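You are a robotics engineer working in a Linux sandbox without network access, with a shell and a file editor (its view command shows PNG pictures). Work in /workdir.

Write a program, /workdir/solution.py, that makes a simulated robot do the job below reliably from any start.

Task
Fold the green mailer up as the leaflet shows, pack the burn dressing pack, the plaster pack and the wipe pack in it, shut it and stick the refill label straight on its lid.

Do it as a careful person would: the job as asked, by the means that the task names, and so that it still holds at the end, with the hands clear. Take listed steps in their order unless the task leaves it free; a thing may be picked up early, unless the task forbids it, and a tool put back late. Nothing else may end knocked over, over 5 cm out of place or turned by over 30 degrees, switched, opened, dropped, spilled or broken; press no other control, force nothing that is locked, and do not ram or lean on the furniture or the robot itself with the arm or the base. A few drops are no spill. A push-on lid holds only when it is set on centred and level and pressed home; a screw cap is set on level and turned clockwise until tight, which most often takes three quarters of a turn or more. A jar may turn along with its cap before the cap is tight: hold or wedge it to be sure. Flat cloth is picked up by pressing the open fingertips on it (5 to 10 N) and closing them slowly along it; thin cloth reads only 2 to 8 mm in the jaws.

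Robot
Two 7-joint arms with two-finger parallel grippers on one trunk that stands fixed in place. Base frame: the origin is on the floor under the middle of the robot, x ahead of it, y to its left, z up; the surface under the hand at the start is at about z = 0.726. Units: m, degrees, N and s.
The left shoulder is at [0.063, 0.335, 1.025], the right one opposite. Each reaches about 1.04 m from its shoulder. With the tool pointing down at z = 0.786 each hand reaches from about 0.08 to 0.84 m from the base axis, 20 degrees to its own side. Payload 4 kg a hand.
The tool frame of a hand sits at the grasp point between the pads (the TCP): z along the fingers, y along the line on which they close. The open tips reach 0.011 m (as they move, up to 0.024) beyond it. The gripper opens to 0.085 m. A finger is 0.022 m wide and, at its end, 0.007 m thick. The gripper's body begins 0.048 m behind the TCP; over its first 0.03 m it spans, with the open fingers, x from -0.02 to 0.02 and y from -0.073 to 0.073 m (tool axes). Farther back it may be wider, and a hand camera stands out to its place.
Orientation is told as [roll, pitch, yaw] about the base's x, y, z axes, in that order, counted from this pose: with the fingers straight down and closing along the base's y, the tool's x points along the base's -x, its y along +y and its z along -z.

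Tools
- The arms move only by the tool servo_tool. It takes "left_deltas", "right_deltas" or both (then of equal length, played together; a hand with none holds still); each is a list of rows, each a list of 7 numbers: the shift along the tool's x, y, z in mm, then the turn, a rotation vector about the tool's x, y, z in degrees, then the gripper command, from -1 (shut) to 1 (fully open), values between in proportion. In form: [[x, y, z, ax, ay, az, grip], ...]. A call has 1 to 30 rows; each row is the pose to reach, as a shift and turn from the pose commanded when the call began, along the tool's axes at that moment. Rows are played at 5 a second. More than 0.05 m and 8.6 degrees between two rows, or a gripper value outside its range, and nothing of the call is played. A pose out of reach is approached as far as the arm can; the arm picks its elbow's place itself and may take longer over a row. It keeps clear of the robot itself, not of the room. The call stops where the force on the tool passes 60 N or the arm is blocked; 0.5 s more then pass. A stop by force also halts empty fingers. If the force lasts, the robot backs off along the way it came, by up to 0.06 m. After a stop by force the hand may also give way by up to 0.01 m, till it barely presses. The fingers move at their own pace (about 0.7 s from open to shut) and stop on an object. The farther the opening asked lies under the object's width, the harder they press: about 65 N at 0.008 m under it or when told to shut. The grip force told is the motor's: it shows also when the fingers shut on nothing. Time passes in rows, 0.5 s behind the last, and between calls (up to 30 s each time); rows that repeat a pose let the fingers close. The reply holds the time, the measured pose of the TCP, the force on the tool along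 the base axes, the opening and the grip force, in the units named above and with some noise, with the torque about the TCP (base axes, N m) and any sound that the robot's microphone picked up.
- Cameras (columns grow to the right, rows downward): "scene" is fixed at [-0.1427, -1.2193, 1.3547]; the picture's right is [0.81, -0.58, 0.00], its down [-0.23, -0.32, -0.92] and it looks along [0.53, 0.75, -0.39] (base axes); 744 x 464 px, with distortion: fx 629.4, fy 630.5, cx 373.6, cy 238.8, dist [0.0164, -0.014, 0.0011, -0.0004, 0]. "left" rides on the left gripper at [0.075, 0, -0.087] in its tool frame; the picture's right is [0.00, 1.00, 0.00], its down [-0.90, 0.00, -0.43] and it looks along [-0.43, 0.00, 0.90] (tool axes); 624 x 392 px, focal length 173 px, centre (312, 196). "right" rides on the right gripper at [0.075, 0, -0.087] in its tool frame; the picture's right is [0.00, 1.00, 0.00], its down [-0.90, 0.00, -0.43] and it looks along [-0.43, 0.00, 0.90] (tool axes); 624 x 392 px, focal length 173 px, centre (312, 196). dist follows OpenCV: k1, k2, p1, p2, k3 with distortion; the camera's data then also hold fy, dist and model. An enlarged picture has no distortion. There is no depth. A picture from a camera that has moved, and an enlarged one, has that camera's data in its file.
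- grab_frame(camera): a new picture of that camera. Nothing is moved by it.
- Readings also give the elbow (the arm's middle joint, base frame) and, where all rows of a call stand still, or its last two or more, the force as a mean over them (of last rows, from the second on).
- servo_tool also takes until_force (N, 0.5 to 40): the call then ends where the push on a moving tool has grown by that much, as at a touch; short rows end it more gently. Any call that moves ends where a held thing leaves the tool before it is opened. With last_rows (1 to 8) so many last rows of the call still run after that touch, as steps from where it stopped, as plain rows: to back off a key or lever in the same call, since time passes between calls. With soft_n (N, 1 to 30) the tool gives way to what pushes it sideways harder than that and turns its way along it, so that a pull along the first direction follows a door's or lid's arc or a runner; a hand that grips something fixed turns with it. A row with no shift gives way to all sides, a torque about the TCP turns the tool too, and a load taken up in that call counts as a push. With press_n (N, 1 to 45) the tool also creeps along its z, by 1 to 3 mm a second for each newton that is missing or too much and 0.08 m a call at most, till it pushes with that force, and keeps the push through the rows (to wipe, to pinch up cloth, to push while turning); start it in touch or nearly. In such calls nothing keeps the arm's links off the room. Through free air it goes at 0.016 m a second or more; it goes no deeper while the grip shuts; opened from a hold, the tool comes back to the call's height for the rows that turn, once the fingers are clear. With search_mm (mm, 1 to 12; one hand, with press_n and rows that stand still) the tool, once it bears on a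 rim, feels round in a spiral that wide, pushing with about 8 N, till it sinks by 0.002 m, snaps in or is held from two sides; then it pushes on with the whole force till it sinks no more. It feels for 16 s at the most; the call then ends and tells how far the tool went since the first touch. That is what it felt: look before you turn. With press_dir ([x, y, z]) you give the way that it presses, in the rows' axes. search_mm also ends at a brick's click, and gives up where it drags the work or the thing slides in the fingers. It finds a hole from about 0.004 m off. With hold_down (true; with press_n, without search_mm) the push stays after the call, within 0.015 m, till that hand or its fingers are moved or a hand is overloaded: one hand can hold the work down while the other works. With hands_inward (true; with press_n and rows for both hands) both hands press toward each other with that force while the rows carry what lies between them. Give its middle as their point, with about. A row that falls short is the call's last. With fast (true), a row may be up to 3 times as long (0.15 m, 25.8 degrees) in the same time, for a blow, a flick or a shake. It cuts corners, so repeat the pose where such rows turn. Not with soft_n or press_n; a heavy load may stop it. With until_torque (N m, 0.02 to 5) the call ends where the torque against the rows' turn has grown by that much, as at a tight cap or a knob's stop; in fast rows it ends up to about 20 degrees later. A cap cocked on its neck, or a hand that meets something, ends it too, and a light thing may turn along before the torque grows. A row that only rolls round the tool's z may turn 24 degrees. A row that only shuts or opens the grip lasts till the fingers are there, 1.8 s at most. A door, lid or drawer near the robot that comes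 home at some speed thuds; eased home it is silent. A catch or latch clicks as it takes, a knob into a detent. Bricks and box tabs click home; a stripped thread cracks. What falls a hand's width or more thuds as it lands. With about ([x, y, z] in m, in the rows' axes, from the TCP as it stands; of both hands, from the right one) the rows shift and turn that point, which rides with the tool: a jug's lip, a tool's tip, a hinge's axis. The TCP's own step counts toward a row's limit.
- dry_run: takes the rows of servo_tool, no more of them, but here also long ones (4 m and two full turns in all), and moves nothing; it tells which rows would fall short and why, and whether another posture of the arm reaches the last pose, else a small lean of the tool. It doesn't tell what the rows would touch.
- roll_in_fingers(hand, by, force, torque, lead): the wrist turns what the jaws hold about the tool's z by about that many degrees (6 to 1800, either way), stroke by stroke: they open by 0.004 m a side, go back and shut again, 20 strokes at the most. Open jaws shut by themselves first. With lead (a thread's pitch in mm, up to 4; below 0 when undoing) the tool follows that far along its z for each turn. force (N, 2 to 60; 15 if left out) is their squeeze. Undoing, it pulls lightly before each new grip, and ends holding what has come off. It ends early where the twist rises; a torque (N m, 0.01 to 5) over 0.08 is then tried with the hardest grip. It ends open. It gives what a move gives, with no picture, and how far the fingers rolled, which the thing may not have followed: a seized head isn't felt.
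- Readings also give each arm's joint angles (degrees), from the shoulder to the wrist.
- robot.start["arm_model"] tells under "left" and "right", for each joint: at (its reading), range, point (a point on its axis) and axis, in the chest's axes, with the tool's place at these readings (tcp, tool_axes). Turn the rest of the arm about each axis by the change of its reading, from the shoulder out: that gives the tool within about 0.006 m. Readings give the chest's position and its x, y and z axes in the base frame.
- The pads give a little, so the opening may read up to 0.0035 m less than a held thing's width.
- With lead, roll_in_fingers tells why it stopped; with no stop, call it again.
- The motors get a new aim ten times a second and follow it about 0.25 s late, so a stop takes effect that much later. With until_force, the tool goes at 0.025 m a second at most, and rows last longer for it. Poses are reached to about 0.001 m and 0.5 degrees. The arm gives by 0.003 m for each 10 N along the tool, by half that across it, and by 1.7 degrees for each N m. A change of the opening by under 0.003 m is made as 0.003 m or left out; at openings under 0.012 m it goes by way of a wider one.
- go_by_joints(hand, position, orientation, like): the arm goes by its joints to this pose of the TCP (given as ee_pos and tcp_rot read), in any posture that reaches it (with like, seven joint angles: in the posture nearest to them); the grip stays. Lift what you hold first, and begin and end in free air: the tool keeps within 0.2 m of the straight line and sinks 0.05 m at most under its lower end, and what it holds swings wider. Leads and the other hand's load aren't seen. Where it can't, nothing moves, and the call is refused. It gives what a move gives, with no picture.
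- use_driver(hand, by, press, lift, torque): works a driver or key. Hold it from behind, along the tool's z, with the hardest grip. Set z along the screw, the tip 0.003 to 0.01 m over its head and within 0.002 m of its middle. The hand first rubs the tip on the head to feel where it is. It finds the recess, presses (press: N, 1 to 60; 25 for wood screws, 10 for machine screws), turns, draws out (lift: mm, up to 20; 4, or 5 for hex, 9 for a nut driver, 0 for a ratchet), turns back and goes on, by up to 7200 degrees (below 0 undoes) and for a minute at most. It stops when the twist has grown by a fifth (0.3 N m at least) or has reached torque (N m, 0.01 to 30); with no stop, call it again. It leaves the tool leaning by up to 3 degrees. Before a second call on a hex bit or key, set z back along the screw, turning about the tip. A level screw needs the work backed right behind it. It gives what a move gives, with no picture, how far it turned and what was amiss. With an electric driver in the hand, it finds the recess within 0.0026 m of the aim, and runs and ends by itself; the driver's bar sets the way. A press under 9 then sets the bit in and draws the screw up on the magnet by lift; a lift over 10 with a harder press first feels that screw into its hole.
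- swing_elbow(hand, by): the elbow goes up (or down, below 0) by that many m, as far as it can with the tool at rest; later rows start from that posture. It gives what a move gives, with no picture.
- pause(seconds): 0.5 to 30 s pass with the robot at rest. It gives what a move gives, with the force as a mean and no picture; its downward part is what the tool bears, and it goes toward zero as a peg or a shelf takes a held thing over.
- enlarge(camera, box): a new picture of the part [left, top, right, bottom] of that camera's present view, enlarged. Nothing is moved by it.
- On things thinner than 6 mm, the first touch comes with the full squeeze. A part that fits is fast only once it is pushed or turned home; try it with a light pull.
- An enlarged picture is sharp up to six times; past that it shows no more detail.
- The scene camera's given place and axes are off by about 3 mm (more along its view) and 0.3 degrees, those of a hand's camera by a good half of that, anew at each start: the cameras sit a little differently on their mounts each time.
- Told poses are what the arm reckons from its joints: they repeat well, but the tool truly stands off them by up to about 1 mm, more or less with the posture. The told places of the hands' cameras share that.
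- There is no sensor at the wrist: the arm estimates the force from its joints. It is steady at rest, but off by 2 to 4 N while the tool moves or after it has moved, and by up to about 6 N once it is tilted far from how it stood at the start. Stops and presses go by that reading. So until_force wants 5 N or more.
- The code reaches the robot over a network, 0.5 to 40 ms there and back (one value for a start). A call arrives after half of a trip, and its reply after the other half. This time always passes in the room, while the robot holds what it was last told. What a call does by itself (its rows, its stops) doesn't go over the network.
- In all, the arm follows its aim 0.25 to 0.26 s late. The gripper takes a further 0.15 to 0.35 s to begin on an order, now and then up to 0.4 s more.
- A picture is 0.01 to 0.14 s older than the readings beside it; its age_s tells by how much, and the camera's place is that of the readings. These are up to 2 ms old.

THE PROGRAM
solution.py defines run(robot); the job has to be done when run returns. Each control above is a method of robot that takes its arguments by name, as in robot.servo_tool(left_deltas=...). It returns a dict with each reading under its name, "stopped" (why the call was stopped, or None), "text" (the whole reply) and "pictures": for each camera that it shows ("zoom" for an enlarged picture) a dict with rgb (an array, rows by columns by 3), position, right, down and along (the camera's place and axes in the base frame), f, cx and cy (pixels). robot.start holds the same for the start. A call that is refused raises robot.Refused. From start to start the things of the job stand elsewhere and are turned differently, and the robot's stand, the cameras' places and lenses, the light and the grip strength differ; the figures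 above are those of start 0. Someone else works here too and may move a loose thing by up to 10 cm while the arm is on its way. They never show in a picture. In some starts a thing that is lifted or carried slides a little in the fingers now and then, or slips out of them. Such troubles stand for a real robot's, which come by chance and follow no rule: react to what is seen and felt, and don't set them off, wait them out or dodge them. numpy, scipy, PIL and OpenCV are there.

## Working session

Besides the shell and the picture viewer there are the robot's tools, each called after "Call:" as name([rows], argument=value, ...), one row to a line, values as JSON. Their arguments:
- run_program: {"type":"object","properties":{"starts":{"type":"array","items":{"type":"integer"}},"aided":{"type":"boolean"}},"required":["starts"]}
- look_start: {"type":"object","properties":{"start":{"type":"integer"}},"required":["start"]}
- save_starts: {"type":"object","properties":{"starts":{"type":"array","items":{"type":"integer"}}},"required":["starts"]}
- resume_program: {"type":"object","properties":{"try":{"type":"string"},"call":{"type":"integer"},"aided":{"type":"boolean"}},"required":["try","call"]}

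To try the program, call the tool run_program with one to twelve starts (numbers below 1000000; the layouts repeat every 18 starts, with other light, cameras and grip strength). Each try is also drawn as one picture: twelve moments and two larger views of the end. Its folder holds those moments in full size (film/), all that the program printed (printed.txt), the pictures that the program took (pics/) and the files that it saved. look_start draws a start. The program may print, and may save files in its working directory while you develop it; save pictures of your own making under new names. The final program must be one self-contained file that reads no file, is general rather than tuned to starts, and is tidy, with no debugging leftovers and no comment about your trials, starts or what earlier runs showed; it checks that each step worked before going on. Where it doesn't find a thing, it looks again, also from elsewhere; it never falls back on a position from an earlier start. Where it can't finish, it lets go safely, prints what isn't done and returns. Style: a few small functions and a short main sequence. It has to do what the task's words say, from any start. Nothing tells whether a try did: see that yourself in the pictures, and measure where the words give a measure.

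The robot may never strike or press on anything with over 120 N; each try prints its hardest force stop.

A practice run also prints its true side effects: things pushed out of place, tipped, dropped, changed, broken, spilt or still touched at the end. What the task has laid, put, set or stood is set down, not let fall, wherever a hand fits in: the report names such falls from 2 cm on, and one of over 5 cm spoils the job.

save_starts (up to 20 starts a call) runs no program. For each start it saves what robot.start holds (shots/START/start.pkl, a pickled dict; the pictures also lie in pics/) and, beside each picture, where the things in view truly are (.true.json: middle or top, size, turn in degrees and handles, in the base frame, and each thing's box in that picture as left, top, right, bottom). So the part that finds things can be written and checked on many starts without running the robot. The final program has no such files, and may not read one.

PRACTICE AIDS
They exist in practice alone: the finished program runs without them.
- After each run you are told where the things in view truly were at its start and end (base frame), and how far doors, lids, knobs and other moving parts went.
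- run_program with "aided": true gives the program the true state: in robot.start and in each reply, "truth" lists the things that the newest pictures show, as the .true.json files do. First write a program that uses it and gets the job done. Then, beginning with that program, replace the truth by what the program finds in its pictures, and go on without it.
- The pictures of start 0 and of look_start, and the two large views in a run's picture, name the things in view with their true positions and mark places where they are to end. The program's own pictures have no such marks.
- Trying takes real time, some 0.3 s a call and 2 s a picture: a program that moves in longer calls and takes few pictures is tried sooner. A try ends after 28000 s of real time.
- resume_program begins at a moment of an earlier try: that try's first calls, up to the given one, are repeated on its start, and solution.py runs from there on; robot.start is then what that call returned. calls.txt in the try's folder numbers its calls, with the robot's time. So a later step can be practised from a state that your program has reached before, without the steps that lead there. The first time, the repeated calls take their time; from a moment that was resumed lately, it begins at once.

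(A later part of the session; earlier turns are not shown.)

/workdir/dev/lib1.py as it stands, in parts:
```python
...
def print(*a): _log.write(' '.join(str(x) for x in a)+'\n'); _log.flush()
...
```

```bash
cd /workdir && cat dev/steps.py
```

```text
def cage(b):
    Ll=lambda d,z:([67+d,164+d,z],lean(-90),0); Rr=lambda d,z:([-67-d,164+d,z],lean(-90),0)
    act(b,1,[Ll(12,100),Ll(12,10),Ll(12,-0.5)],[Rr(12,100),Rr(12,10),Rr(12,-0.5)])
    act(b,1,[Ll(0,-0.5)],[Rr(0,-0.5)],v=6)
    b.frame([533,60,b.o[2]],-2)
    act(b,1,[Ll(0,-0.5),Ll(0,-0.5),Ll(6,0),Ll(6,30)],[Rr(0,-0.5),Rr(0,-0.5),Rr(6,0),Rr(6,30)],v=10); b.rep('caged'); reframe(b)
def low(R): return 11*abs(R[2,0])+4*abs(R[2,1])
def hold(b,s,u,v,R,n=35,h=90):
    z=3+low(R)
    act(b,s,[([u,v,z+h],R,0),([u,v,z+10],),([u,v,z+1],)])
    act(b,s,[([u,v,z+1],)]*6,press_n=n,hold_down=True,press_dir=[float(x) for x in -(R if s>0 else MIR@R@MIR)[2]])
def unhold(b,s,z=100):
    h=H[s<0]; p=b.tip(h)[0]*[1,s,1]
    act(b,s,[(p+[0,0,50],)]*3,v=20); b.sync([h]); act(b,s,[([p[0],p[1]+20,z],)])
def front(b,s=-1):
    Rf=lean(0,0,35)
    act(b,s,[([-155,30,40],Rf,0),([-155,30,-25],)],[([50,50,90],lean(-90,30),0)])
    hold(b,-s,50,50,lean(-90,30),h=30); b.rep('holding')
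    E=lambda a,d:(A([-62-68*cd(a),30,68*sd(a)])+d*Rf[:,2]-11*Rf[:,0],Rf,0)
    P=lambda a:push('front',(-119,30),{'front':a},lean(0,0,np.interp(a,[60,110],[35,15])))
    act(b,s,[E(-4,18)]+[E(a,18-a/8) for a in range(0,56,5)]+[P(a) for a in range(62,157,7)]+[P(157)],v=8); b.rep('front'); joints(b,s); b.wait(10)
    act(b,s,[P(a) for a in range(150,60,-10)]+[([-130,60,110],)],v=12)
    act(b,s,[([-30,220,150],lean(-90,45))]); unhold(b,-s); b.rep('front done',C3); reframe(b)
HOLD=([-62,45,42],lean(-90,30),0)
def grab(b,s,key,gap=45,back=55):
    p=A(key[0],float); R=key[1]
    act(b,s,[(p-back*R[:,2],R,gap)]); act(b,s,[(p,R,gap)],v=15); act(b,s,[(p,R,0)]*3); b.rep('grabbed')
def letgo(b,s,gap=40,back=55):
    p,R,_=b.tip(H[s<0]); k=[(p,R,gap)]*3; k2=[(p-back*R[:,2],R,gap)]
    for x in (k,k2): b.go(*((x,None) if s>0 else (None,x)),v=20)
def grip(panel,uv,ang,R0_):
    "pose fixed to a panel; R0_ is the orientation with the blank flat"
    Rp,t=frames(ang)[panel]; return (Rp@A([*uv,0])+t,Rp@R0_,0)
def shifted(k,d): return (A(k[0])+d,k[1],k[2])
def home(b,s,z=1.0):
    h=H[s<0]; b.last=b.r.go_by_joints(hand=h,position=[0.45,0.33*s,z],orientation=[0,0,180],like=[5,15,0,90,0,75,-5]); b.p[h]=A([450,330.*s,z*1000]); b.R[h]=rpy(0,0,180)
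def joints(b,s): print('   q',np.round(b.last[H[s<0]+'_joint angles']).astype(int).tolist(),b.last[H[s<0]+'_elbow'])
def back(b,s=-1,roll=15,yaw=22,du=70):
    grab(b,-s,HOLD)
    G=lambda a:grip('back',(104,126),{'back':a},rot('y',90)@lean(-90,56))
    def shown(k,f,fy): return shifted(turned(turned(k,(0,-200,0),(1,0,0),roll*f),(0,0,0),(0,0,1),yaw*fy),[du*(1-fy),0,0])
    act(b,s,None,mirror([shown(mirror([HOLD])[0],1,1)]),w=3); b.rep('rolled',C3)
    grab(b,s,shown(G(0),1,1),gap=35,back=50); joints(b,s)
    letgo(b,-s); act(b,-s,[([-60,230,130],lean(-90,35),0)])
    K=lambda a:shown(G(a),np.clip(1-a/55,0,1),np.clip(1.4-a/70,0,1))
    for aa in ((10,20,30,40,50,60,70,80,90),(100,110,120,130,137)):
        act(b,s,[K(a) for a in aa],w=5); b.rep(f'back{aa[-1]}',C3); joints(b,s)
    b.wait(8); act(b,s,[K(a) for a in (120,110,100,90,80)],w=5); letgo(b,s); b.rep('back done',C3); reframe(b)
    act(b,s,[([40,230,150],lean(-90,40),0)]); home(b,s)
def fear(e): return push('fearL',(-98,140),{'front':90,'fearL':e},lean(np.interp(e,[0,165],[-90,-90]),np.interp(e,[0,165],[10,0]),0))
def bear(e): return push('bearL',(82,140),{'back':np.interp(e,[0,30,90,165],[76,84,76,68]),'bearL':e},lean(np.interp(e,[0,30,140],[0,0,80]),np.interp(e,[0,55,165],[45,45,5]),np.interp(e,[0,50,165],[-10,3,20])))
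def ears(b,s,t=6):
    act(b,s,[shifted(fear(0),[-25,0,70]),shifted(fear(0),[-25,0,0])]); joints(b,s)
    act(b,s,[fear(e) for e in range(0,166,15)],v=12); b.rep('fear',C3); joints(b,s); b.wait(t)
    act(b,s,[fear(e) for e in (150,120,90,70)]+[shifted(fear(70),[0,10,70])],v=15)
    act(b,s,[shifted(bear(0),[0,70,50]),shifted(bear(0),[25,45,10]),shifted(bear(0),[25,0,0])]); b.rep('behind',C3); joints(b,s)
    act(b,s,[bear(e) for e in range(0,91,15)],v=12); b.rep('bear90',C3); joints(b,s)
    act(b,s,[bear(e) for e in range(105,166,15)],v=12); b.rep('bear',C3); joints(b,s); b.snap(); b.wait(t)
    act(b,s,[bear(e) for e in (150,120,90,70)]+[shifted(bear(70),[-20,60,60])],v=15); b.rep('ears done',C3); b.snap()
def face(panel,uv,ang,side=-1.5):
    Rp,t=frames(ang)[panel]; return Rp@A([*uv,side])+t
def chain(al,be): return {'outerL':al,'topL':be/2,'innerL':be/2}
SU=-12
def vlean(L,fwd=15): return rot('x',-L)@lean(0,0,fwd)
def jaw(v,z,L,gap):
    "by the outer fingertip"
    R=vlean(L); return (A([SU,v,z])+R[:,1]*gap/2,R,gap)
def carry(al,phi): return grip('innerL',(SU,222),chain(al,phi-al),vlean(90))
def side(b,s,pivot=200,roll=12):
    act(b,s,[([SU,260,150],vlean(60),40)],[turned(HOLD,(0,pivot,0),(-1,0,0),roll)]); b.rep('rolled',C3)
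    up=lambda k,f:turned(k,(0,-pivot,0),(1,0,0),roll*f)
    grab(b,s,up(carry(0,0),1),gap=40,back=35); joints(b,s)
    fs=(.25,.5,.75,1)
    act(b,s,[up(carry(35*f,40*f),1-f) for f in fs],[turned(HOLD,(0,pivot,0),(-1,0,0),roll*(1-f)) for f in fs],w=5)
    act(b,s,[carry(a,min(a+5,95)) for a in (45,55,65,75,85,92,98)],w=5); b.rep('a98',C3); b.snap(); b.wait(4)
    act(b,s,[carry(a,a) for a in (85,75,65,58)],w=5); letgo(b,s,40,40); b.rep('rest',C3)
    act(b,s,[jaw(240,70,65,64),jaw(240,20,66,64)]); joints(b,s)
    act(b,s,[jaw(190,22,66,64),jaw(150,36,66,64),jaw(125,37,66,64)],v=12); b.rep('touch',C3); b.snap()
    for kk in (((101,37,62,64),(100,36,45,64)),((100,35,35,60),(100,34,25,52)),((100,33,18,43),(100,32,12,34)),((100,30,5,21),(100,28,0,10))):
        act(b,s,[jaw(*k) for k in kk],v=5,w=3); b.rep(f'L{kk[-1][2]}',C3); b.snap()
    act(b,s,[jaw(98.5,28,0,7)]*4); b.rep('squeezed',C3)
    letgo(b,s,40,70); b.rep('released',C3); b.snap()
def nudge(b,s,t=10):
    R=lean(-60,50,0); P=lambda a:push('back',(190,95),{'back':a},R)
    act(b,s,[shifted(P(55),[-30,90,0]),shifted(P(55),[0,70,0]),P(55)]); act(b,s,[P(a) for a in (65,75,85,95)],v=12); b.rep('nudged',C3); b.wait(t)
    act(b,s,[P(a) for a in (85,75,65)]+[shifted(P(65),[0,80,10])],v=12); b.rep('after',C3)

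PAIRS=[((u,v*m),(-67,-164*m))[::d] for u,v in ((67,164),(248,95)) for m in (1,-1) for d in (1,-1)]
def wrap(a): return (a+180)%360-180
def slide(b,path):
    z=b.o[2]; b.frame([0,0,z],0); i=0
    while i<len(path)-1:
        def span(pair):
            d=A(pair[0])-pair[1]; off=[abs(wrap(np.degrees(np.arctan2(d[1],d[0]))+p[2]-90)) for p in path[i:]]+[999]; n=int(np.argmax(A(off)>52)); return n,-max(off[:n]+[0])-15*(abs(d[0])>200)
        pair=max(PAIRS,key=span); n=span(pair)[0]; print('pair',pair,i,n,len(path))
        def key(h,p,d,zz):
            c=A(pair[h],float); c+=np.sign(c)*d; flip=180*(abs(wrap(path[i+n//2][2]))>90)
            return ([*(A(p[:2])+rot('z',p[2])[:2,:2]@c),zz],lean(p[2]+flip+(-90,90)[h]),0)
        both_=lambda ks,**kw:b.go(*[[key(h,*k) for k in ks] for h in (0,1)],**kw)
        both_([(path[i],11,110),(path[i],11,10),(path[i],11,-.5)]); both_([(path[i],0,-.5)],v=6)
        e=path[i+n-1]; both_([(p,0,-.5) for p in path[i:i+n]]+[(e,0,-.5),(e,6,0),(e,6,30)],v=14); joints(b,1); joints(b,-1); both_([(e,6,110)]); i+=n-1
        b.frame([*e[:2],z],e[2]); b.rep('slid',C3); b.frame([0,0,z],0)
    reframe(b)
def survey(b):
    V=[View(b.r.start['pictures'][h]) for h in H]; z=b.o[2]; st,q=find_blank(V,z); e=find_edge(V,z); return plan_slide(st,e,find_room(V,z,e,st))
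```

```bash
cd /workdir && cat dev/vis.py dev/chk.py dev/lay.py dev/t1.py; ls runs; cat start0/pics/000_scene.json | head -50; ls shots/0/pics
```

```text
import cv2
from scipy import ndimage
CELL=4.0
XS,YS=np.arange(240,1040,CELL),np.arange(-800,760,CELL)
GRID=np.stack(np.meshgrid(XS,YS,indexing='ij'),-1)
def level(xy,z): return np.concatenate([xy,np.full(np.shape(xy)[:-1]+(1,),float(z))],-1)
class View:
    def __init__(s,pic,tint=None):
        s.eye=A(pic['position'])*1000; s.axes=A([pic['right'],pic['down'],pic['along']]); s.f=pic['f']; s.c=A([pic['cx'],pic['cy']])-0.5; s.rgb=pic['rgb']
        L=np.log(cv2.GaussianBlur(pic['rgb'].astype('f4'),(0,0),0.7)+3); s.col=np.dstack([L[...,0]-L[...,1],L[...,2]-L[...,1],L.mean(2)])
        if tint is None:
            v=s.sample(s.col,level(GRID[55:150:2,50:340:2],728)).reshape(-1,3); v=v[(v[:,0]>-0.2)&(v[:,2]>4)]; tint=np.median(v,0)
            for _ in range(5): tint=np.median(v[np.argsort(np.linalg.norm((v-tint)[:,:2],axis=1))[:len(v)//2]],0)
        s.tint=tint; s.col=s.col-tint
        a,bb,l=np.moveaxis(s.col,2,0)
        s.green=np.clip((np.minimum(-a-0.2,0.17-bb-0.35*(a+.2)))*8,-1,1); s.green[(l<-1.2)&(s.green<0.5)]=0; s.green[l<-2.4]=0
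    def project(s,P):
        q=(P-s.eye)@s.axes.T; return s.c+s.f*q[...,:2]/np.maximum(q[...,2:],1)
    def sample(s,im,P):
        uv=s.project(P).astype('f4'); return cv2.remap(im,uv[...,0],uv[...,1],cv2.INTER_LINEAR,borderValue=(np.nan,)*3)
def outlines(st):
    F=frames(st); B=rot('z',st['yaw']); o=A([st['x'],st['y'],st['z']])
    return [(level(A(p[3],float),0)@F[n][0].T+F[n][1])@B.T+o for n,p in PANELS.items()]
def mask(view,polys):
    m=np.zeros(view.green.shape,'u1')
    for P in polys: cv2.fillPoly(m,[np.clip(view.project(P)*16,-1e5,1e5).round().astype('i4')],255,cv2.LINE_AA,4)
    return m
def cover(views,st):
    P=outlines(st); return sum(float(np.vdot(mask(v,P).astype('f4'),v.green)) for v in views)/255
def climb(score,st,steps,rounds=5):
    st=dict(st); best=score(st)
    for k in range(rounds):
        moved=True
        while moved:
            moved=False
            for n,d in steps.items():
                for sg in (1,-1):
                    while True:
                        t=dict(st); t[n]=t.get(n,0)+sg*d/2**k; v=score(t)
                        if v<=best: break
                        st,best,moved=t,v,True
    return st
def cells(P): return np.clip(((P[...,0]-XS[0])/CELL).round().astype(int),0,len(XS)-1),np.clip(((P[...,1]-YS[0])/CELL).round().astype(int),0,len(YS)-1)
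def find_blank(views,z,zfree=False):
    g=np.nanmax([np.nan_to_num(v.sample(v.green,level(GRID,z+3)),nan=-.5) for v in views],0).astype('f4'); g=np.pad(g,80); best=(-1e9,)
    for yaw in range(-180,180,6):
        m=np.zeros((161,161),'u1')
        for P in outlines(dict(x=0,y=0,z=0,yaw=yaw)): cv2.fillPoly(m,[(P[:,1::-1]/CELL+80).round().astype('i4')],1)
        _,v,_,(j,i)=cv2.minMaxLoc(cv2.matchTemplate(g,m.astype('f4'),cv2.TM_CCORR)); best=max(best,(v/m.sum(),XS[i],YS[j],yaw))
    st=dict(x=best[1],y=best[2],z=z,yaw=best[3])
    return climb(lambda t:cover(views,t),st,dict(x=4,y=4,yaw=2,**({'z':4} if zfree else {}))),best[0]
def greyness(views,z):
    out=[]
    for v in views:
        a,bb,l=np.moveaxis(v.sample(cv2.GaussianBlur(v.col,(0,0),1),level(GRID,z)),2,0); g=v.sample(v.green,level(GRID,z))
        out.append(np.where(ndimage.binary_dilation(ndimage.binary_opening(g>0.3,iterations=6),iterations=2),np.nan,np.where((l<-1.1)|(a>0.2),1,np.clip((bb-a)/0.16,0,1))))
    return A(out)
def find_edge(views,z):
    best=(-1e9,); G=greyness(views,z); d=np.nansum(np.roll(G,3,1)-np.roll(G,-3,1)+np.roll(G,1,1)-np.roll(G,-1,1),0); y=YS[abs(YS)<480]
    for yaw in np.arange(-15,15,.25):
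        for x in np.arange(340,520,1.):
            best=max(best,(d[cells(np.c_[x-y*np.tan(np.radians(yaw)),y])].sum(),x,yaw))
    return best[1:]
def find_room(views,z,edge,st):
    G=greyness(views,z); G=np.where(np.isnan(G),2,G).min(0); taken=(G>0.45)&(G<2)&(GRID@rot('z',edge[1])[:2,0]>edge[0]*cd(edge[1])+10); taken=taken.astype('u1')
    for P in outlines(st): cv2.fillPoly(taken,[np.c_[cells(P)[::-1]].astype('i4')],0)
    taken=ndimage.binary_opening(ndimage.binary_fill_holes(taken),np.ones((5,5)))
    return ndimage.distance_transform_edt(~taken)*CELL

RIM=np.vstack([np.linspace(a,c,6) for p in PANELS.values() for a,c in zip(p[3],p[3][1:]+p[3][:1])])-[58,0]
def plan_slide(st,edge,room):
    n=rot('z',edge[1])[:2,0]; t=rot('z',edge[1])[:2,1]
    free=lambda C,yaw:room[cells(C[...,None,:]+RIM@rot('z',yaw)[:2,:2].T)].min(-1)
    C=A([edge[0],0])+n*(130-36+58)+t*np.arange(-300,300,2.)[:,None]
    f=np.minimum(free(C,edge[1]),free(C+n*40,edge[1])); goal=C[np.argmax(np.minimum(f,45)-0.05*abs(C[:,1]))]
    start=A([st['x'],st['y']])+rot('z',st['yaw'])[:2,0]*58; turn=(edge[1]-st['yaw']+180)%360-180
    N=int(max(abs(turn)/4,np.linalg.norm(goal-start)/10))+2; k=np.r_[[0]*5,np.linspace(0,1,N),[1]*3]
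    O=np.stack(np.meshgrid(*[np.arange(-120,121,8.)]*2,indexing='ij'),-1); cost=[np.where(abs(O).sum(-1)==0,0,1e9)]
    for a in k[1:]:
        C=start+(goal-start)*a+O
        cost.append(ndimage.minimum_filter(cost[-1],3,mode='nearest')+np.maximum(25-free(C,st['yaw']+turn*a),0)**2+np.maximum(110-(C-[edge[0],0])@n,0)**2+0.2*np.linalg.norm(O,axis=-1))
    i=A([15,15]); path=[]
    for a,c in zip(k[::-1],cost[::-1]):
        if path: near=np.where(abs(O-O[tuple(i)]).max(-1)<=8,c,np.inf); i=np.unravel_index(near.argmin(),c.shape)
        yaw=st['yaw']+turn*a; path.append((*(start+(goal-start)*a+O[tuple(i)]-rot('z',yaw)[:2,0]*58),yaw))
    return path[::-1]
exec(open('/workdir/dev/lib1.py').read().replace("_log=open('log.txt','w')","").replace("def print(","def _p(")); exec(open('/workdir/dev/model.py').read())
import cv2
def _pts(poly):
    P=A(poly,float); out=[]
    for a,b in zip(P,np.roll(P,-1,0)): out+=list(np.linspace(a,b,int(np.linalg.norm(b-a)/2)+2))
    for u in np.arange(P[:,0].min(),P[:,0].max(),3):
        for v in np.arange(P[:,1].min(),P[:,1].max(),3):
            if cv2.pointPolygonTest(P.astype('f4'),(u,v),False)>0: out.append((u,v))
    return np.c_[A(out),np.zeros(len(out))]
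PTS={n:_pts(p[3]) for n,p in PANELS.items()}
def _box(Q,c,h):
    d=np.abs(Q-c)-h; return np.linalg.norm(np.maximum(d,0),axis=1)+np.minimum(d.max(1),0)
def _bar(Q,a,b,r,hx):
    a,b=A(a,float),A(b,float); q=Q[:,1:]; t=np.clip((q-a)@(b-a)/((b-a)@(b-a)),0,1); d=np.c_[np.linalg.norm(q-a-t[:,None]*(b-a),axis=1)-r,np.abs(Q[:,0])-hx]
    return np.linalg.norm(np.maximum(d,0),axis=1)+np.minimum(d.max(1),0)
def _cyl(Q,r,s0,s1):
    d=np.c_[np.hypot(Q[:,0],Q[:,1])-r,np.abs(Q[:,2]-(s0+s1)/2)-(s1-s0)/2]; return np.linalg.norm(np.maximum(d,0),axis=1)+np.minimum(d.max(1),0)
def sdf(P,key):
    p,R,g=key; Q=(P-A(p))@R; Q=np.c_[Q[:,0],np.abs(Q[:,1]),-Q[:,2]]; r=reach(g); y=g/2
    return {'pad':np.minimum(_box(Q,[0,y+2,19],[11,2,19]),_box(Q,[0,y+5,21],[10,3,17])),
     'link':np.minimum.reduce([_bar(Q,(y+8,36),(y+26,50),6,13),_bar(Q,(y+26,50),(13,r+77),6,19.5),_bar(Q,(y+40,55),(56+g*.12,r+66+g*.25),6,12),_bar(Q,(30,r+83),(56+g*.12,r+66+g*.25),6,12)]),
     'body':np.minimum(_cyl(Q,37.5,r+63,r+140),_cyl(Q,46,r+135,r+330)),
     'cam':np.minimum(_box(Q,[68,0,r+98],[26,15,19]),_box(Q,[50,0,r+150],[22,47,14])),'plug':_box(Q,[-55,0,r+128],[16,15,24])}
def clear(key,ang,lim=8):
    F=frames(ang); out=[]
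    for n,P in list(PTS.items())+[('table',None)]:
        W=P@F[n][0].T+F[n][1] if P is not None else np.c_[np.mgrid[-90:330:6,-480:480:6].reshape(2,-1).T,np.zeros(70*160)]
        for k,d in sdf(W,key).items():
            if d.min()-1.5<lim: out.append(f'{k}-{n}:{d.min()-1.5*(P is not None):.0f}')
    return ' '.join(out)
def arm(key,x0,y0,yaw=0,sw=0):
    "left-hand key; y0, yaw counted toward the hand's side -> shoulder-wrist distance, joint 6, joint 7"
    p,R,g=key; B=rot('z',yaw); R=B@R; W=B@A(p,float)+[x0,y0,728]-R[:,2]*(285+reach(g)); S=A([63,335,1025.]); d=np.linalg.norm(W-S); e=(W-S)/d
    a=(420.8**2-314.3**2+d*d)/2/d; h=np.sqrt(max(420.8**2-a*a,0)); up=A([0,0,1.])-e*e[2]; up/=np.linalg.norm(up)
    E=S+a*e+h*(up*cd(sw)+np.cross(up,e)*sd(sw)); f=(W-E)/np.linalg.norm(W-E); k=f@R
    return round(d),round(np.degrees(np.arccos(k[2]))),round(np.degrees(np.arctan2(k[1],k[0])))
def arms(key,xs=(480,545),ys=(-110,110)):
    v=A([arm(key,x,y,w) for x in xs for y in (ys[0],np.mean(ys),ys[1]) for w in (-7,7)]); return f'd{v[:,0].min()}-{v[:,0].max()} q6<{v[:,1].max()} q7 {v[:,2].min()}..{v[:,2].max()}'
def arms(key,xs=(480,545),ys=(-110,110),sws=(0,30,60)):
    o=''
    for sw in sws:
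        v=A([arm(key,x,y,w,sw) for x in xs for y in (ys[0],np.mean(ys),ys[1]) for w in (-7,7)]); m=np.degrees(np.angle(np.exp(1j*np.radians(v[:,2])).sum())); q=(v[:,2]-m+180)%360-180+m
        o+=f' |sw{sw} q6 {v[:,1].min()}-{v[:,1].max()} q7 {q.min():.0f}..{q.max():.0f}'
    return f'd{v[:,0].min()}-{v[:,0].max()}'+o
import pickle,json,glob,numpy as np,cv2
from PIL import Image
exec(open('dev/lib1.py').read().replace("_log=open('log.txt','w')","").replace("def print(","def _p(")); exec(open('dev/model.py').read())
def truth(i):
    T={}
    for f in glob.glob(f'shots/{i}/pics/*.true.json'):
        j=json.load(open(f)); j=j if isinstance(j,list) else j['things']
        for t in j: T[t['name']]=t
    return T
if __name__=='__main__':
    tiles=[]
    for i in range(18):
        S=pickle.load(open(f'shots/{i}/start.pkl','rb')); T=truth(i); c=S['pictures']['scene']; z=T['green mailer']['foot_top_z'][0]
        k=0.005; X,Y=np.meshgrid(np.arange(1.0,0.25,-k),np.arange(0.7,-0.8,-k),indexing='ij')
        uv=proj({a:np.array(b) for a,b in c.items() if a in('position','right','down','along','f','cx','cy')},np.c_[X.ravel(),Y.ravel(),np.full(X.size,z)]).astype('f4').reshape(*X.shape,2)
        im=cv2.remap(c['rgb'],uv[...,0],uv[...,1],cv2.INTER_LINEAR); im=(255*(im/255.)**.7).astype('u1').copy()
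        for n in ('label feeder','refill tray','refill label'):
            if n in T:
                t=T[n]; P=A([[1,1],[1,-1],[-1,-1],[-1,1]])*A(t['size'][:2])/2@rot('z',t['yaw'])[:2,:2].T+t['centre'][:2]
                cv2.polylines(im,[np.c_[(0.7-P[:,1])/k,(1-P[:,0])/k].round().astype('i4')],True,(255,0,0),1)
        cv2.line(im,(140,140),(140,150),(255,255,0)); cv2.putText(im,str(i),(3,14),0,.5,(255,255,0)); tiles.append(im)
    tiles+= [0*tiles[0]]*2
    Image.fromarray(np.vstack([np.hstack(tiles[r*4:r*4+4]) for r in range(5)])).save('dev/lay.png')
exec(open('dev/lay.py').read().split("if __name__")[0]); exec(open('dev/vis.py').read())
tiles=[]
for i in range(18):
    S=pickle.load(open(f'shots/{i}/start.pkl','rb')); T=truth(i); m=T['green mailer']; t=time.time()
    V=[View(S['pictures'][h]) for h in H]; st,q=find_blank(V,728,True); z=m['foot_top_z'][0]*1000-.5; e=find_edge(V,z); D=find_room(V,z,e,st)
    path=plan_slide(st,e,D); print(i,np.round(path[-1]),len(path),[int(D[cells(np.vstack(outlines(dict(x=p[0],y=p[1],yaw=p[2],z=z))))].min()) for p in path[::4]])
    0 and print(i,np.round([st['x']-m['centre'][0]*1000,st['y']-m['centre'][1]*1000,st['z']-z,(st['yaw']-m['yaw']-90+180)%360-180,q,*e,time.time()-t],1))
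    im=np.dstack([(D>0)*200]*3).astype('u1')
    for P in outlines(st): cv2.fillPoly(im,[np.c_[cells(P)[::-1]].astype('i4')],(0,150,0))
    im[cells(np.c_[e[0]-YS*np.tan(np.radians(e[1])),YS])]=(0,0,255)
    for p in path[::3]+path[-1:]:
        for P in outlines(dict(x=p[0],y=p[1],yaw=p[2],z=z)): cv2.polylines(im,[np.c_[cells(P)[::-1]].astype('i4')],True,(255,255,0) if p==path[-1] else (0,90,0))
    for n in ('label feeder','refill tray'):
        if n in T:
            t=T[n]; P=A([[1,1],[1,-1],[-1,-1],[-1,1]])*A(t['size'][:2])/2@rot('z',t['yaw'])[:2,:2].T+t['centre'][:2]; cv2.polylines(im,[np.c_[cells(P*1000)[::-1]].astype('i4')],True,(255,0,0))
    tiles.append(cv2.resize(im[::-1,::-1],None,fx=.75,fy=.75,interpolation=cv2.INTER_AREA))
tiles+=[0*tiles[0]]*2
Image.fromarray(np.vstack([np.hstack(tiles[r*4:r*4+4]) for r in range(5)])).save('dev/m.png')
002_start0
003_start0
004_start0
005_start12
006_start12
007_start12
008_start12
009_start12
010_start12
011_start12
012_start12
013_start12
014_start12
015_start12
016_start12
017_start12
018_start12
019_start12
020_start12
021_start12
022_start12
023_start12
024_start30
025_start14
025_start16
025_start3
{"position": [-0.1427, -1.2193, 1.3547], "right": [0.8139, -0.5809, 0.0], "down": [-0.2283, -0.3199, -0.9195], "along": [0.5342, 0.7484, -0.393], "f": 629.4, "cx": 373.6, "cy": 238.8, "fy": 630.5, "dist": [0.0164, -0.014, 0.0011, -0.0004, 0], "model": "radial", "age_s": 0.084}000_left.json
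000_left.png
000_left.true.json
000_right.json
000_right.png
000_right.true.json
000_scene.json
000_scene.png
000_scene.true.json
```

View /workdir/start0/pics/000_scene.png

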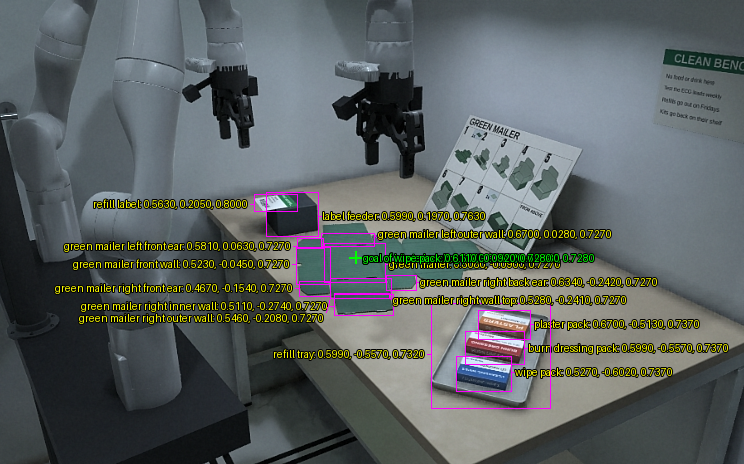

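```bash
cd /workdir && ls runs/002_start0/pics runs/003_start0/pics pics dev; cat runs/023_start12/log.txt | cut -c1-260; cat runs/019_start12/log.txt | cut -c1-260; cat runs/020_start12/log.txt | cut -c1-260
```

```text
dev:
all.png
chk.py
col.py
exp.py
last.sh
lay.png
lay.py
leaf.png
lib0.py
lib1.py
m.png
mk.sh
model.py
ortho.png
steps.py
t1.py
vis.py

pics:

runs/002_start0/pics:
000_left.json
000_left.png
000_right.json
000_right.png
000_scene.json
000_scene.png
001_zoom.json
001_zoom.png
002_zoom.json
002_zoom.png
003_zoom.json
003_zoom.png
004_zoom.json
004_zoom.png
005_zoom.json
005_zoom.png
006_zoom.json
006_zoom.png
007_zoom.json
007_zoom.png

runs/003_start0/pics:
000_left.json
000_left.png
000_right.json
000_right.png
000_scene.json
000_scene.png
002_left.json
002_left.png
004_left.json
004_left.png
005_zoom.json
005_zoom.png
008_left.json
008_left.png
009_zoom.json
009_zoom.png
011_left.json
011_left.png
nudged t=158.4 l[-63,43,42]F[-2,2,-1]g3 r[61,-96,131]F[3,0,1]g0 box[-1, -1, 2] y-94 t1 | B=92 F=91 lbe=-1 lfe=1 lwt=1 lid=3 rbe=95 rlw=27
after t=172.1 l[-63,43,42]F[-2,1,-1]g3 r[122,-175,125]F[2,0,2]g0 box[0, -1, 2] y-94 t0 | B=77 F=90 lbe=-1 lfe=1 lwt=1 lid=1 rbe=95 rfe=102 rlw=19
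rolled t=175.1 l[-62,57,73]F[-1,2,0]g3 r[-11,-260,151]F[3,-1,2]g40 box[1, 6, 38] y-94 t13 | B=76 F=86 lbe=-1 lfe=1 liw=4 low=2 lwt=5 rfe=102
grabbed t=179.4 l[-62,57,73]F[-1,1,1]g3 r[-11,-213,90]F[3,1,4]g3 box[1, 6, 42] y-94 t12 | B=74 F=90 lbe=-1 lfe=1 low=2 lwt=2 rfe=102
   q [-55, 88, -56, 107, -43, 26, 61] [0.2971, -0.6771, 1.0461]
a98 t=184.6 l[-62,46,42]F[-1,2,-1]g3 r[-11,-88,129]F[1,-6,9]g3 box[1, 3, 2] y-94 t0 | F=90 lfe=1 lwt=1 rbe=95 rfe=107 riw=1 rlw=19 row=91 rwt=4
rest t=193.6 l[-62,45,42]F[-1,1,0]g3 r[-23,-185,140]F[2,0,3]g40 box[1, 2, 2] y-94 t0 | B=73 F=90 lbe=-1 lfe=1 lwt=1 rfe=102 riw=1 rlw=19 rwt=1
   q [-50, 80, -50, 109, -52, 22, 69] [0.322, -0.6498, 1.1019]
touch t=198.8 l[-62,45,42]F[-2,2,1]g3 r[-12,-113,67]F[1,-1,2]g64 box[1, 2, 2] y-94 t0 | B=73 F=90 lbe=-1 lfe=1 lwt=1 rbe=95 rfe=102 riw=1 rlw=19 row=90 rwt=2
L45 t=201.8 l[-62,47,42]F[-2,5,4]g3 r[-12,-79,63]F[2,-4,8]g65 box[1, 4, 2] y-94 t0 | B=73 F=90 lbe=-1 lfe=1 lwt=1 rbe=101 rfe=109 riw=16 rlw=19 row=91 rwt=60
L25 t=204.5 l[-62,47,42]F[-1,4,1]g3 r[-12,-75,52]F[0,2,10]g53 box[1, 4, 2] y-94 t0 | B=73 F=90 lfe=1 rbe=94 rfe=104 riw=87 rlw=19 row=91 rwt=36
L12 t=206.2 l[-62,47,42]F[-1,4,0]g3 r[-13,-79,52]F[-3,-2,26]g34 box[1, 4, 2] y-94 t0 | B=73 F=90 lfe=1 lwt=1 rbe=93 rfe=106 riw=101 rlw=19 row=91 rwt=29
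L0 t=207.8 l[-62,46,42]F[-1,4,0]g3 r[-12,-83,49]F[2,8,26]g27 box[1, 4, 2] y-94 t0 | B=74 F=90 lfe=1 rbe=90 rfe=97 riw=115 rlw=19 row=90 rwt=29
squeezed t=209.2 l[-62,46,42]F[-1,4,1]g3 r[-12,-83,49]F[2,8,26]g27 box[1, 3, 2] y-93 t0 | B=74 F=90 lfe=1 rbe=90 rfe=97 riw=113 rlw=19 row=90 rwt=31
released t=212.5 l[-62,45,42]F[-2,0,1]g3 r[-31,-95,96]F[3,0,2]g40 box[1, 2, 2] y-94 t0 | F=90 lfe=1 lwt=1 rbe=86 rfe=97 riw=69 rlw=19 row=58 rwt=31
caged t=24.8 l[73,170,31]F[-2,0,-1]g0 r[-73,-170,30]F[1,-1,0]g0 box[0, 0, 2] y-91 t0 | 
holding t=33.3 l[30,50,7]F[-11,7,35]g0 r[-156,-30,-25]F[2,1,2]g0 box[0, 0, 2] y-91 t0 | 
front t=39.6 l[32,49,7]F[-8,5,34]g0 r[-26,-30,47]F[0,0,4]g0 box[3, -2, 2] y-90 t0 | F=133
front done t=58.5 l[30,70,100]F[-1,2,0]g0 r[-29,-219,150]F[3,-1,2]g0 box[3, -2, 2] y-90 t0 | F=78
grabbed t=62.7 l[-62,45,42]F[0,1,0]g3 r[-36,-217,150]F[2,-1,2]g0 box[1, 1, 2] y-90 t0 | F=90
rolled t=64.2 l[-101,61,80]F[0,2,-1]g3 r[-36,-217,149]F[1,-2,2]g0 box[-39, 7, 48] y-90 t15 | F=86 liw=4 low=2 lwt=5
   >> ['right hand out of reach, approached as far as the arm can: row 11 (row 11: joint 6 at its end (1 is at the shoulder); short by 0.012 m and 7.0 degrees)']
   >> ['right hand out of reach, approached as far as the arm can: row 2 (row 2: joint 6 at its end (1 is at the shoulder); short by 0.007 m and 2.0 degrees)']
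   >> ['right hand out of reach, approached as far as the arm can: row 2 (row 2: joint 4, 6 at its end (1 is at the shoulder); short by 0.008 m and 2.0 degrees)']
grabbed t=73.5 l[-101,61,80]F[-1,2,-1]g3 r[63,-122,89]F[0,-2,2]g3 box[-39, 8, 52] y-90 t15 | B=2 F=90 low=2 lwt=3
A away t=77.1 l[-90,231,130]F[-1,1,2]g0 r[64,-122,89]F[2,-1,3]g3 box[-38, 8, 52] y-90 t14 | B=1 lfe=1 liw=2 low=2 lwt=3 rbe=1
   >> ['right hand out of reach, approached as far as the arm can: row 2 (row 2: joint 4, 6 at its end (1 is at the shoulder); short by 0.008 m and 4.0 degrees)']
back30 t=79.8 l[-90,230,130]F[-1,1,2]g0 r[65,-119,83]F[0,-1,1]g3 box[-36, 10, 44] y-90 t13 | B=1 lfe=1 liw=2 low=2 lwt=2 rbe=2
back90 t=85.2 l[-90,230,130]F[-1,1,2]g0 r[62,-125,44]F[2,-1,4]g3 box[-2, 8, 2] y-89 t1 | B=88 lfe=1 liw=1 lwt=1 rbe=1
back136 t=88.1 l[-90,230,130]F[-1,1,1]g0 r[31,-126,31]F[2,0,4]g3 box[-1, 9, 2] y-90 t0 | B=135 lfe=1 liw=1 llw=1
back done t=102.9 l[-90,230,130]F[-1,1,1]g0 r[74,-172,74]F[1,-1,2]g40 box[1, 10, 2] y-90 t0 | B=76 lfe=1 liw=1 lwt=1
grabbed t=62.8 l[-62,45,42]F[-1,0,-1]g3 r[-36,-216,149]F[1,-1,2]g0 box[0, 1, 2] y-90 t0 | F=90
rolled t=65.1 l[-34,80,81]F[-1,2,0]g3 r[-36,-216,150]F[1,-1,2]g0 box[3, 7, 50] y-112 t15 | F=86 liw=4 low=2 lwt=5
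grabbed t=72.2 l[-34,80,81]F[-1,3,0]g3 r[53,-146,86]F[1,-2,3]g3 box[4, 8, 54] y-112 t15 | F=89 low=2 lwt=3
   q [-2, 76, 11, 65, -75, 99, 47] [0.469, -0.35, 1.123]
back90 t=81.8 l[-60,230,129]F[-1,1,1]g0 r[116,-129,44]F[2,0,3]g3 box[62, 3, 2] y-94 t0 | B=89 F=77 lfe=1 rbe=-2
   q [4, 66, 11, 75, -75, 71, 137] [0.444, -0.3109, 1.1958]
back137 t=85.6 l[-60,230,129]F[-1,1,1]g0 r[99,-127,32]F[3,1,5]g3 box[69, 3, 4] y-90 t1 | B=136 F=77 lfe=1 llw=1 rbe=-2 row=1
   q [-40, 94, -66, 102, -25, 0, 176] [0.3741, -0.609, 1.0011]
back done t=99.7 l[-60,230,129]F[-1,1,1]g0 r[108,-179,74]F[1,1,1]g40 box[49, 1, 2] y-94 t0 | B=76 lfe=1 liw=1 lwt=1 rbe=1
grabbed t=113.4 l[-62,45,42]F[-1,1,-1]g3 r[-107,-397,251]F[1,0,1]g0 box[1, 2, 2] y-94 t0 | B=74 F=90 lbe=-1 lfe=1 liw=1 llw=1 lwt=1
   q [11, 43, -21, 102, 11, 32, 51] [0.3419, -0.2791, 1.3331]
fear t=121.8 l[-62,45,42]F[-2,2,1]g3 r[-41,-54,38]F[4,-1,0]g0 box[0, 2, 2] y-94 t0 | B=73 F=90 lbe=-1 lfe=1 lwt=1 rbe=1 rfe=172
   q [28, 54, -14, 74, 14, 54, 41] [0.3609, -0.1778, 1.276]
behind t=135.4 l[-62,45,42]F[0,1,1]g3 r[103,-140,19]F[3,1,0]g0 box[1, 2, 2] y-94 t0 | B=72 F=90 lfe=1 lwt=1 rbe=1 rfe=102
   q [-7, 72, -19, 57, -32, 62, 10] [0.455, -0.386, 1.158]
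bear90 t=139.8 l[-62,45,42]F[-1,2,0]g3 r[23,-105,33]F[2,-1,0]g0 box[1, 2, 2] y-94 t0 | B=76 F=90 lfe=1 lwt=1 rbe=88 rfe=102
   q [4, 51, -14, 96, -49, 25, -12] [0.3849, -0.313, 1.2909]
bear t=142.4 l[-62,45,42]F[0,1,0]g3 r[54,-52,27]F[2,0,1]g0 box[1, 2, 2] y-94 t0 | B=65 F=90 lfe=1 rbe=162 rfe=102
   q [54, 56, 36, 84, -41, 32, -87] [0.2729, -0.05, 1.2558]
ears done t=152.6 l[-62,45,42]F[-1,1,1]g3 r[8,-180,89]F[2,0,2]g0 box[1, 2, 2] y-94 t0 | F=90 lfe=1 lwt=1 rbe=95 rfe=102
```

```bash
cd /workdir && cat runs/024_start30/log.txt | cut -c1-260; for s in 14 16 3; do cat runs/025_start$s/log.txt | cut -c1-260; done; python3 -c "
import json
for t in json.load(open('start0/pics/000_scene.true.json')): print(t)
" | cut -c1-420
```

```text
caged t=25.0 l[73,170,30]F[-1,0,0]g0 r[-73,-170,30]F[0,-1,-1]g0 box[0, 0, 2] y-91 t0 | 
top140 0 t=40.1 l[57,48,8]F[-3,0,34]g0 r[-22,-30,44]F[-1,-1,4]g0 box[8, -3, 2] y-90 t0 | F=133
   rest t=42.6 l[57,48,8]F[-3,0,34]g0 r[-95,-30,50]F[0,0,1]g0 box[8, -3, 2] y-90 t0 | F=67
top140 10 t=45.2 l[57,48,8]F[-3,0,34]g0 r[-23,-30,44]F[-2,1,3]g0 box[8, -3, 2] y-90 t0 | F=133
   rest t=58.3 l[57,48,8]F[-2,0,33]g0 r[-95,-31,50]F[1,0,0]g0 box[8, -3, 2] y-90 t0 | F=78
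top150 10 t=61.1 l[57,48,8]F[-2,0,33]g0 r[-17,-29,38]F[-5,-1,8]g0 box[8, -3, 2] y-90 t0 | F=141 lfe=-11 rfe=-11
   rest t=74.6 l[57,48,8]F[-2,0,34]g0 r[-100,-31,47]F[1,-1,1]g0 box[8, -3, 2] y-90 t0 | F=84 lfe=-1 rfe=-1
top160 10 t=77.8 l[57,48,8]F[-1,0,33]g0 r[-12,-30,31]F[-9,-3,14]g0 box[9, -3, 2] y-90 t0 | F=148 lfe=-31 rfe=-31
   rest t=91.4 l[57,48,8]F[-2,0,33]g0 r[-98,-30,48]F[1,1,0]g0 box[9, -3, 2] y-90 t0 | F=91 lfe=-26 rfe=-26
top170 10 t=94.9 l[57,48,8]F[-2,0,34]g0 r[-7,-30,20]F[-4,-2,13]g0 box[9, -3, 2] y-90 t0 | F=160 lfe=-73 rfe=-73
   rest t=108.7 l[57,48,8]F[-2,0,34]g0 r[-96,-30,49]F[1,0,0]g0 box[9, -3, 2] y-90 t0 | F=96 lfe=-43 rfe=-43
top178 10 t=112.3 l[57,48,8]F[-2,0,34]g0 r[-6,-29,18]F[-9,-5,20]g0 box[9, -3, 2] y-90 t0 | F=162 lfe=-79 rfe=-79
   rest t=127.1 l[58,48,8]F[-2,0,34]g0 r[-97,-30,48]F[1,0,1]g0 box[10, -3, 2] y-90 t0 | F=97 lfe=-45 rfe=-45
top178 30 t=130.8 l[58,48,8]F[-1,0,34]g0 r[-6,-29,18]F[-9,-5,22]g0 box[10, -3, 2] y-89 t0 | F=162 lfe=-79 rfe=-79
   rest t=164.8 l[58,49,8]F[-1,0,34]g0 r[-96,-31,49]F[1,1,1]g0 box[10, -3, 2] y-89 t0 | F=97 lfe=-45 rfe=-45
pair ((-67, -164), (248, 95)) 0 17 41
   >> ['right hand out of reach, approached as far as the arm can: row 26 (row 26: joint 4 at its end (1 is at the shoulder); short by 0.008 m and 2.0 degrees)']
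   >> ['right hand out of reach, approached as far as the arm can: row 1 (row 1: joint 4 at its end (1 is at the shoulder); short by 0.025 m and 5.0 degrees)']
   q [10, 36, 4, 126, -8, 18, -11] [0.304, 0.291, 1.3651]
   q [27, 88, -34, 1, 34, 91, 158] [0.437, -0.1429, 1.0461]
   >> ['right hand out of reach, approached as far as the arm can: row 1 (row 1: joint 4 at its end (1 is at the shoulder); short by 0.019 m and 1.0 degrees)']
slid t=31.8 l[-71,-170,35]F[1,-1,1]g0 r[260,79,8]F[1,1,1]g0 box[3, -5, 1] y-172 t0 | 
pair ((-67, 164), (248, -95)) 16 21 41
   >> ['right hand out of reach, approached as far as the arm can: row 30 (row 30: joint 4 at its end (1 is at the shoulder); short by 0.005 m and 1.0 degrees)']
   >> ['right hand out of reach, approached as far as the arm can: row 1 (row 1: joint 4 at its end (1 is at the shoulder); short by 0.011 m and 2.0 degrees)']
   q [-25, 45, -22, 108, 30, 32, 94] [0.3271, 0.4609, 1.3222]
   q [31, 87, -10, 1, 10, 92, 37] [0.4241, -0.119, 1.049]
   >> ['right hand out of reach, approached as far as the arm can: row 1 (row 1: joint 4 at its end (1 is at the shoulder); short by 0.031 m and 5.0 degrees)']
slid t=47.7 l[-20,184,24]F[1,0,0]g0 r[204,-166,3]F[0,-2,0]g0 box[-12, -8, 2] y-133 t0 | 
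pair ((67, 164), (-67, -164)) 36 5 41
   q [-19, 46, -19, 95, 20, 42, 76] [0.342, 0.4328, 1.3201]
   q [36, 48, -17, 90, 17, 45, 35] [0.316, -0.1551, 1.3089]
slid t=56.9 l[73,170,110]F[0,-1,0]g0 r[-74,-171,111]F[0,1,-1]g0 box[-10, -6, 2] y-132 t0 | 
   >> ['left hand out of reach, approached as far as the arm can: row 16 (row 16: the arm would meet the other arm; short by 0.008 m and 3.0 degrees)', 'right hand out of reach, approached as far as the arm can: row 16 (row 16: the arm would meet the other arm
holding t=64.8 l[49,49,8]F[-7,-3,37]g0 r[-120,-53,52]F[1,-1,0]g0 box[0, 0, 2] y-132 t0 | 
   >> ['right hand out of reach, approached as far as the arm can: row 1 (row 1: the arm would meet the other arm; short by 0.007 m and 2.0 degrees)']
pair ((-67, 164), (67, -164)) 0 18 18
   q [12, 37, -16, 116, 19, 30, 53] [0.307, 0.283, 1.3621]
   q [8, 46, -16, 94, 17, 43, 53] [0.3591, -0.296, 1.3191]
slid t=28.8 l[-73,170,110]F[0,-1,-1]g0 r[73,-170,110]F[0,1,0]g0 box[3, 0, 1] y-96 t0 | 
holding t=35.3 l[-156,30,-25]F[0,0,2]g0 r[50,-50,8]F[-8,-7,36]g0 box[0, 0, 1] y-96 t0 | 
front t=43.6 l[-15,29,33]F[-10,0,14]g0 r[51,-49,8]F[-6,-7,33]g0 box[2, 1, 1] y-97 t0 | F=149 lfe=-30 rfe=-30
   q [63, 43, 32, 109, -33, 23, -5] [0.198, 0.076, 1.33]
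   >> ['left hand out of reach, approached as far as the arm can: row 3 (row 3: joint 4 at its end (1 is at the shoulder); short by 0.016 m and 7.0 degrees)']
front done t=63.5 l[-111,88,117]F[0,-1,1]g0 r[50,-71,100]F[0,0,-1]g0 box[3, 1, 1] y-97 t0 | F=91 lfe=-28 rfe=-28
pair ((-67, 164), (67, -164)) 0 15 15
   q [13, 39, -18, 110, 20, 34, 53] [0.318, 0.2762, 1.3532]
   q [0, 47, -23, 92, 23, 45, 50] [0.3661, -0.334, 1.3141]
slid t=28.8 l[-73,170,111]F[-1,0,-2]g0 r[73,-170,110]F[0,0,-1]g0 box[0, 0, 2] y-97 t0 | 
holding t=35.8 l[-156,29,-25]F[-2,0,-1]g0 r[50,-50,9]F[-7,-7,36]g0 box[0, 1, 2] y-97 t0 | 
front t=44.0 l[-15,29,34]F[-12,1,10]g0 r[54,-49,9]F[-3,-3,34]g0 box[4, 2, 2] y-99 t0 | F=148 lfe=-28 rbe=1 rfe=-28
   q [68, 47, 40, 103, -41, 31, 0] [0.1819, 0.044, 1.3081]
   >> ['the left upper arm leant on something, up to 57 N', 'hardest press of base, trunk or arm so far: 56 N', 'stopped in row 9 (left hand): the arm was blocked (upper arm on something outside); the commanded pose is now the measured one']
   >> ['hardest press of base, trunk or arm so far: 56 N']
   >> ['hardest press of base, trunk or arm so far: 56 N']
front done t=65.7 l[-65,162,135]F[-2,0,2]g0 r[50,-69,100]F[2,-1,-2]g0 box[5, 3, 2] y-99 t0 | F=90 lfe=-24 rbe=1 rfe=-24Traceback (most recent call last):
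  File "<string>", line 3, in <module>
    for t in json.load(open('start0/pics/000_scene.true.json')): print(t)
                       ~~~~^^^^^^^^^^^^^^^^^^^^^^^^^^^^^^^^^^^
FileNotFoundError: [Errno 2] No such file or directory: 'start0/pics/000_scene.true.json'
```

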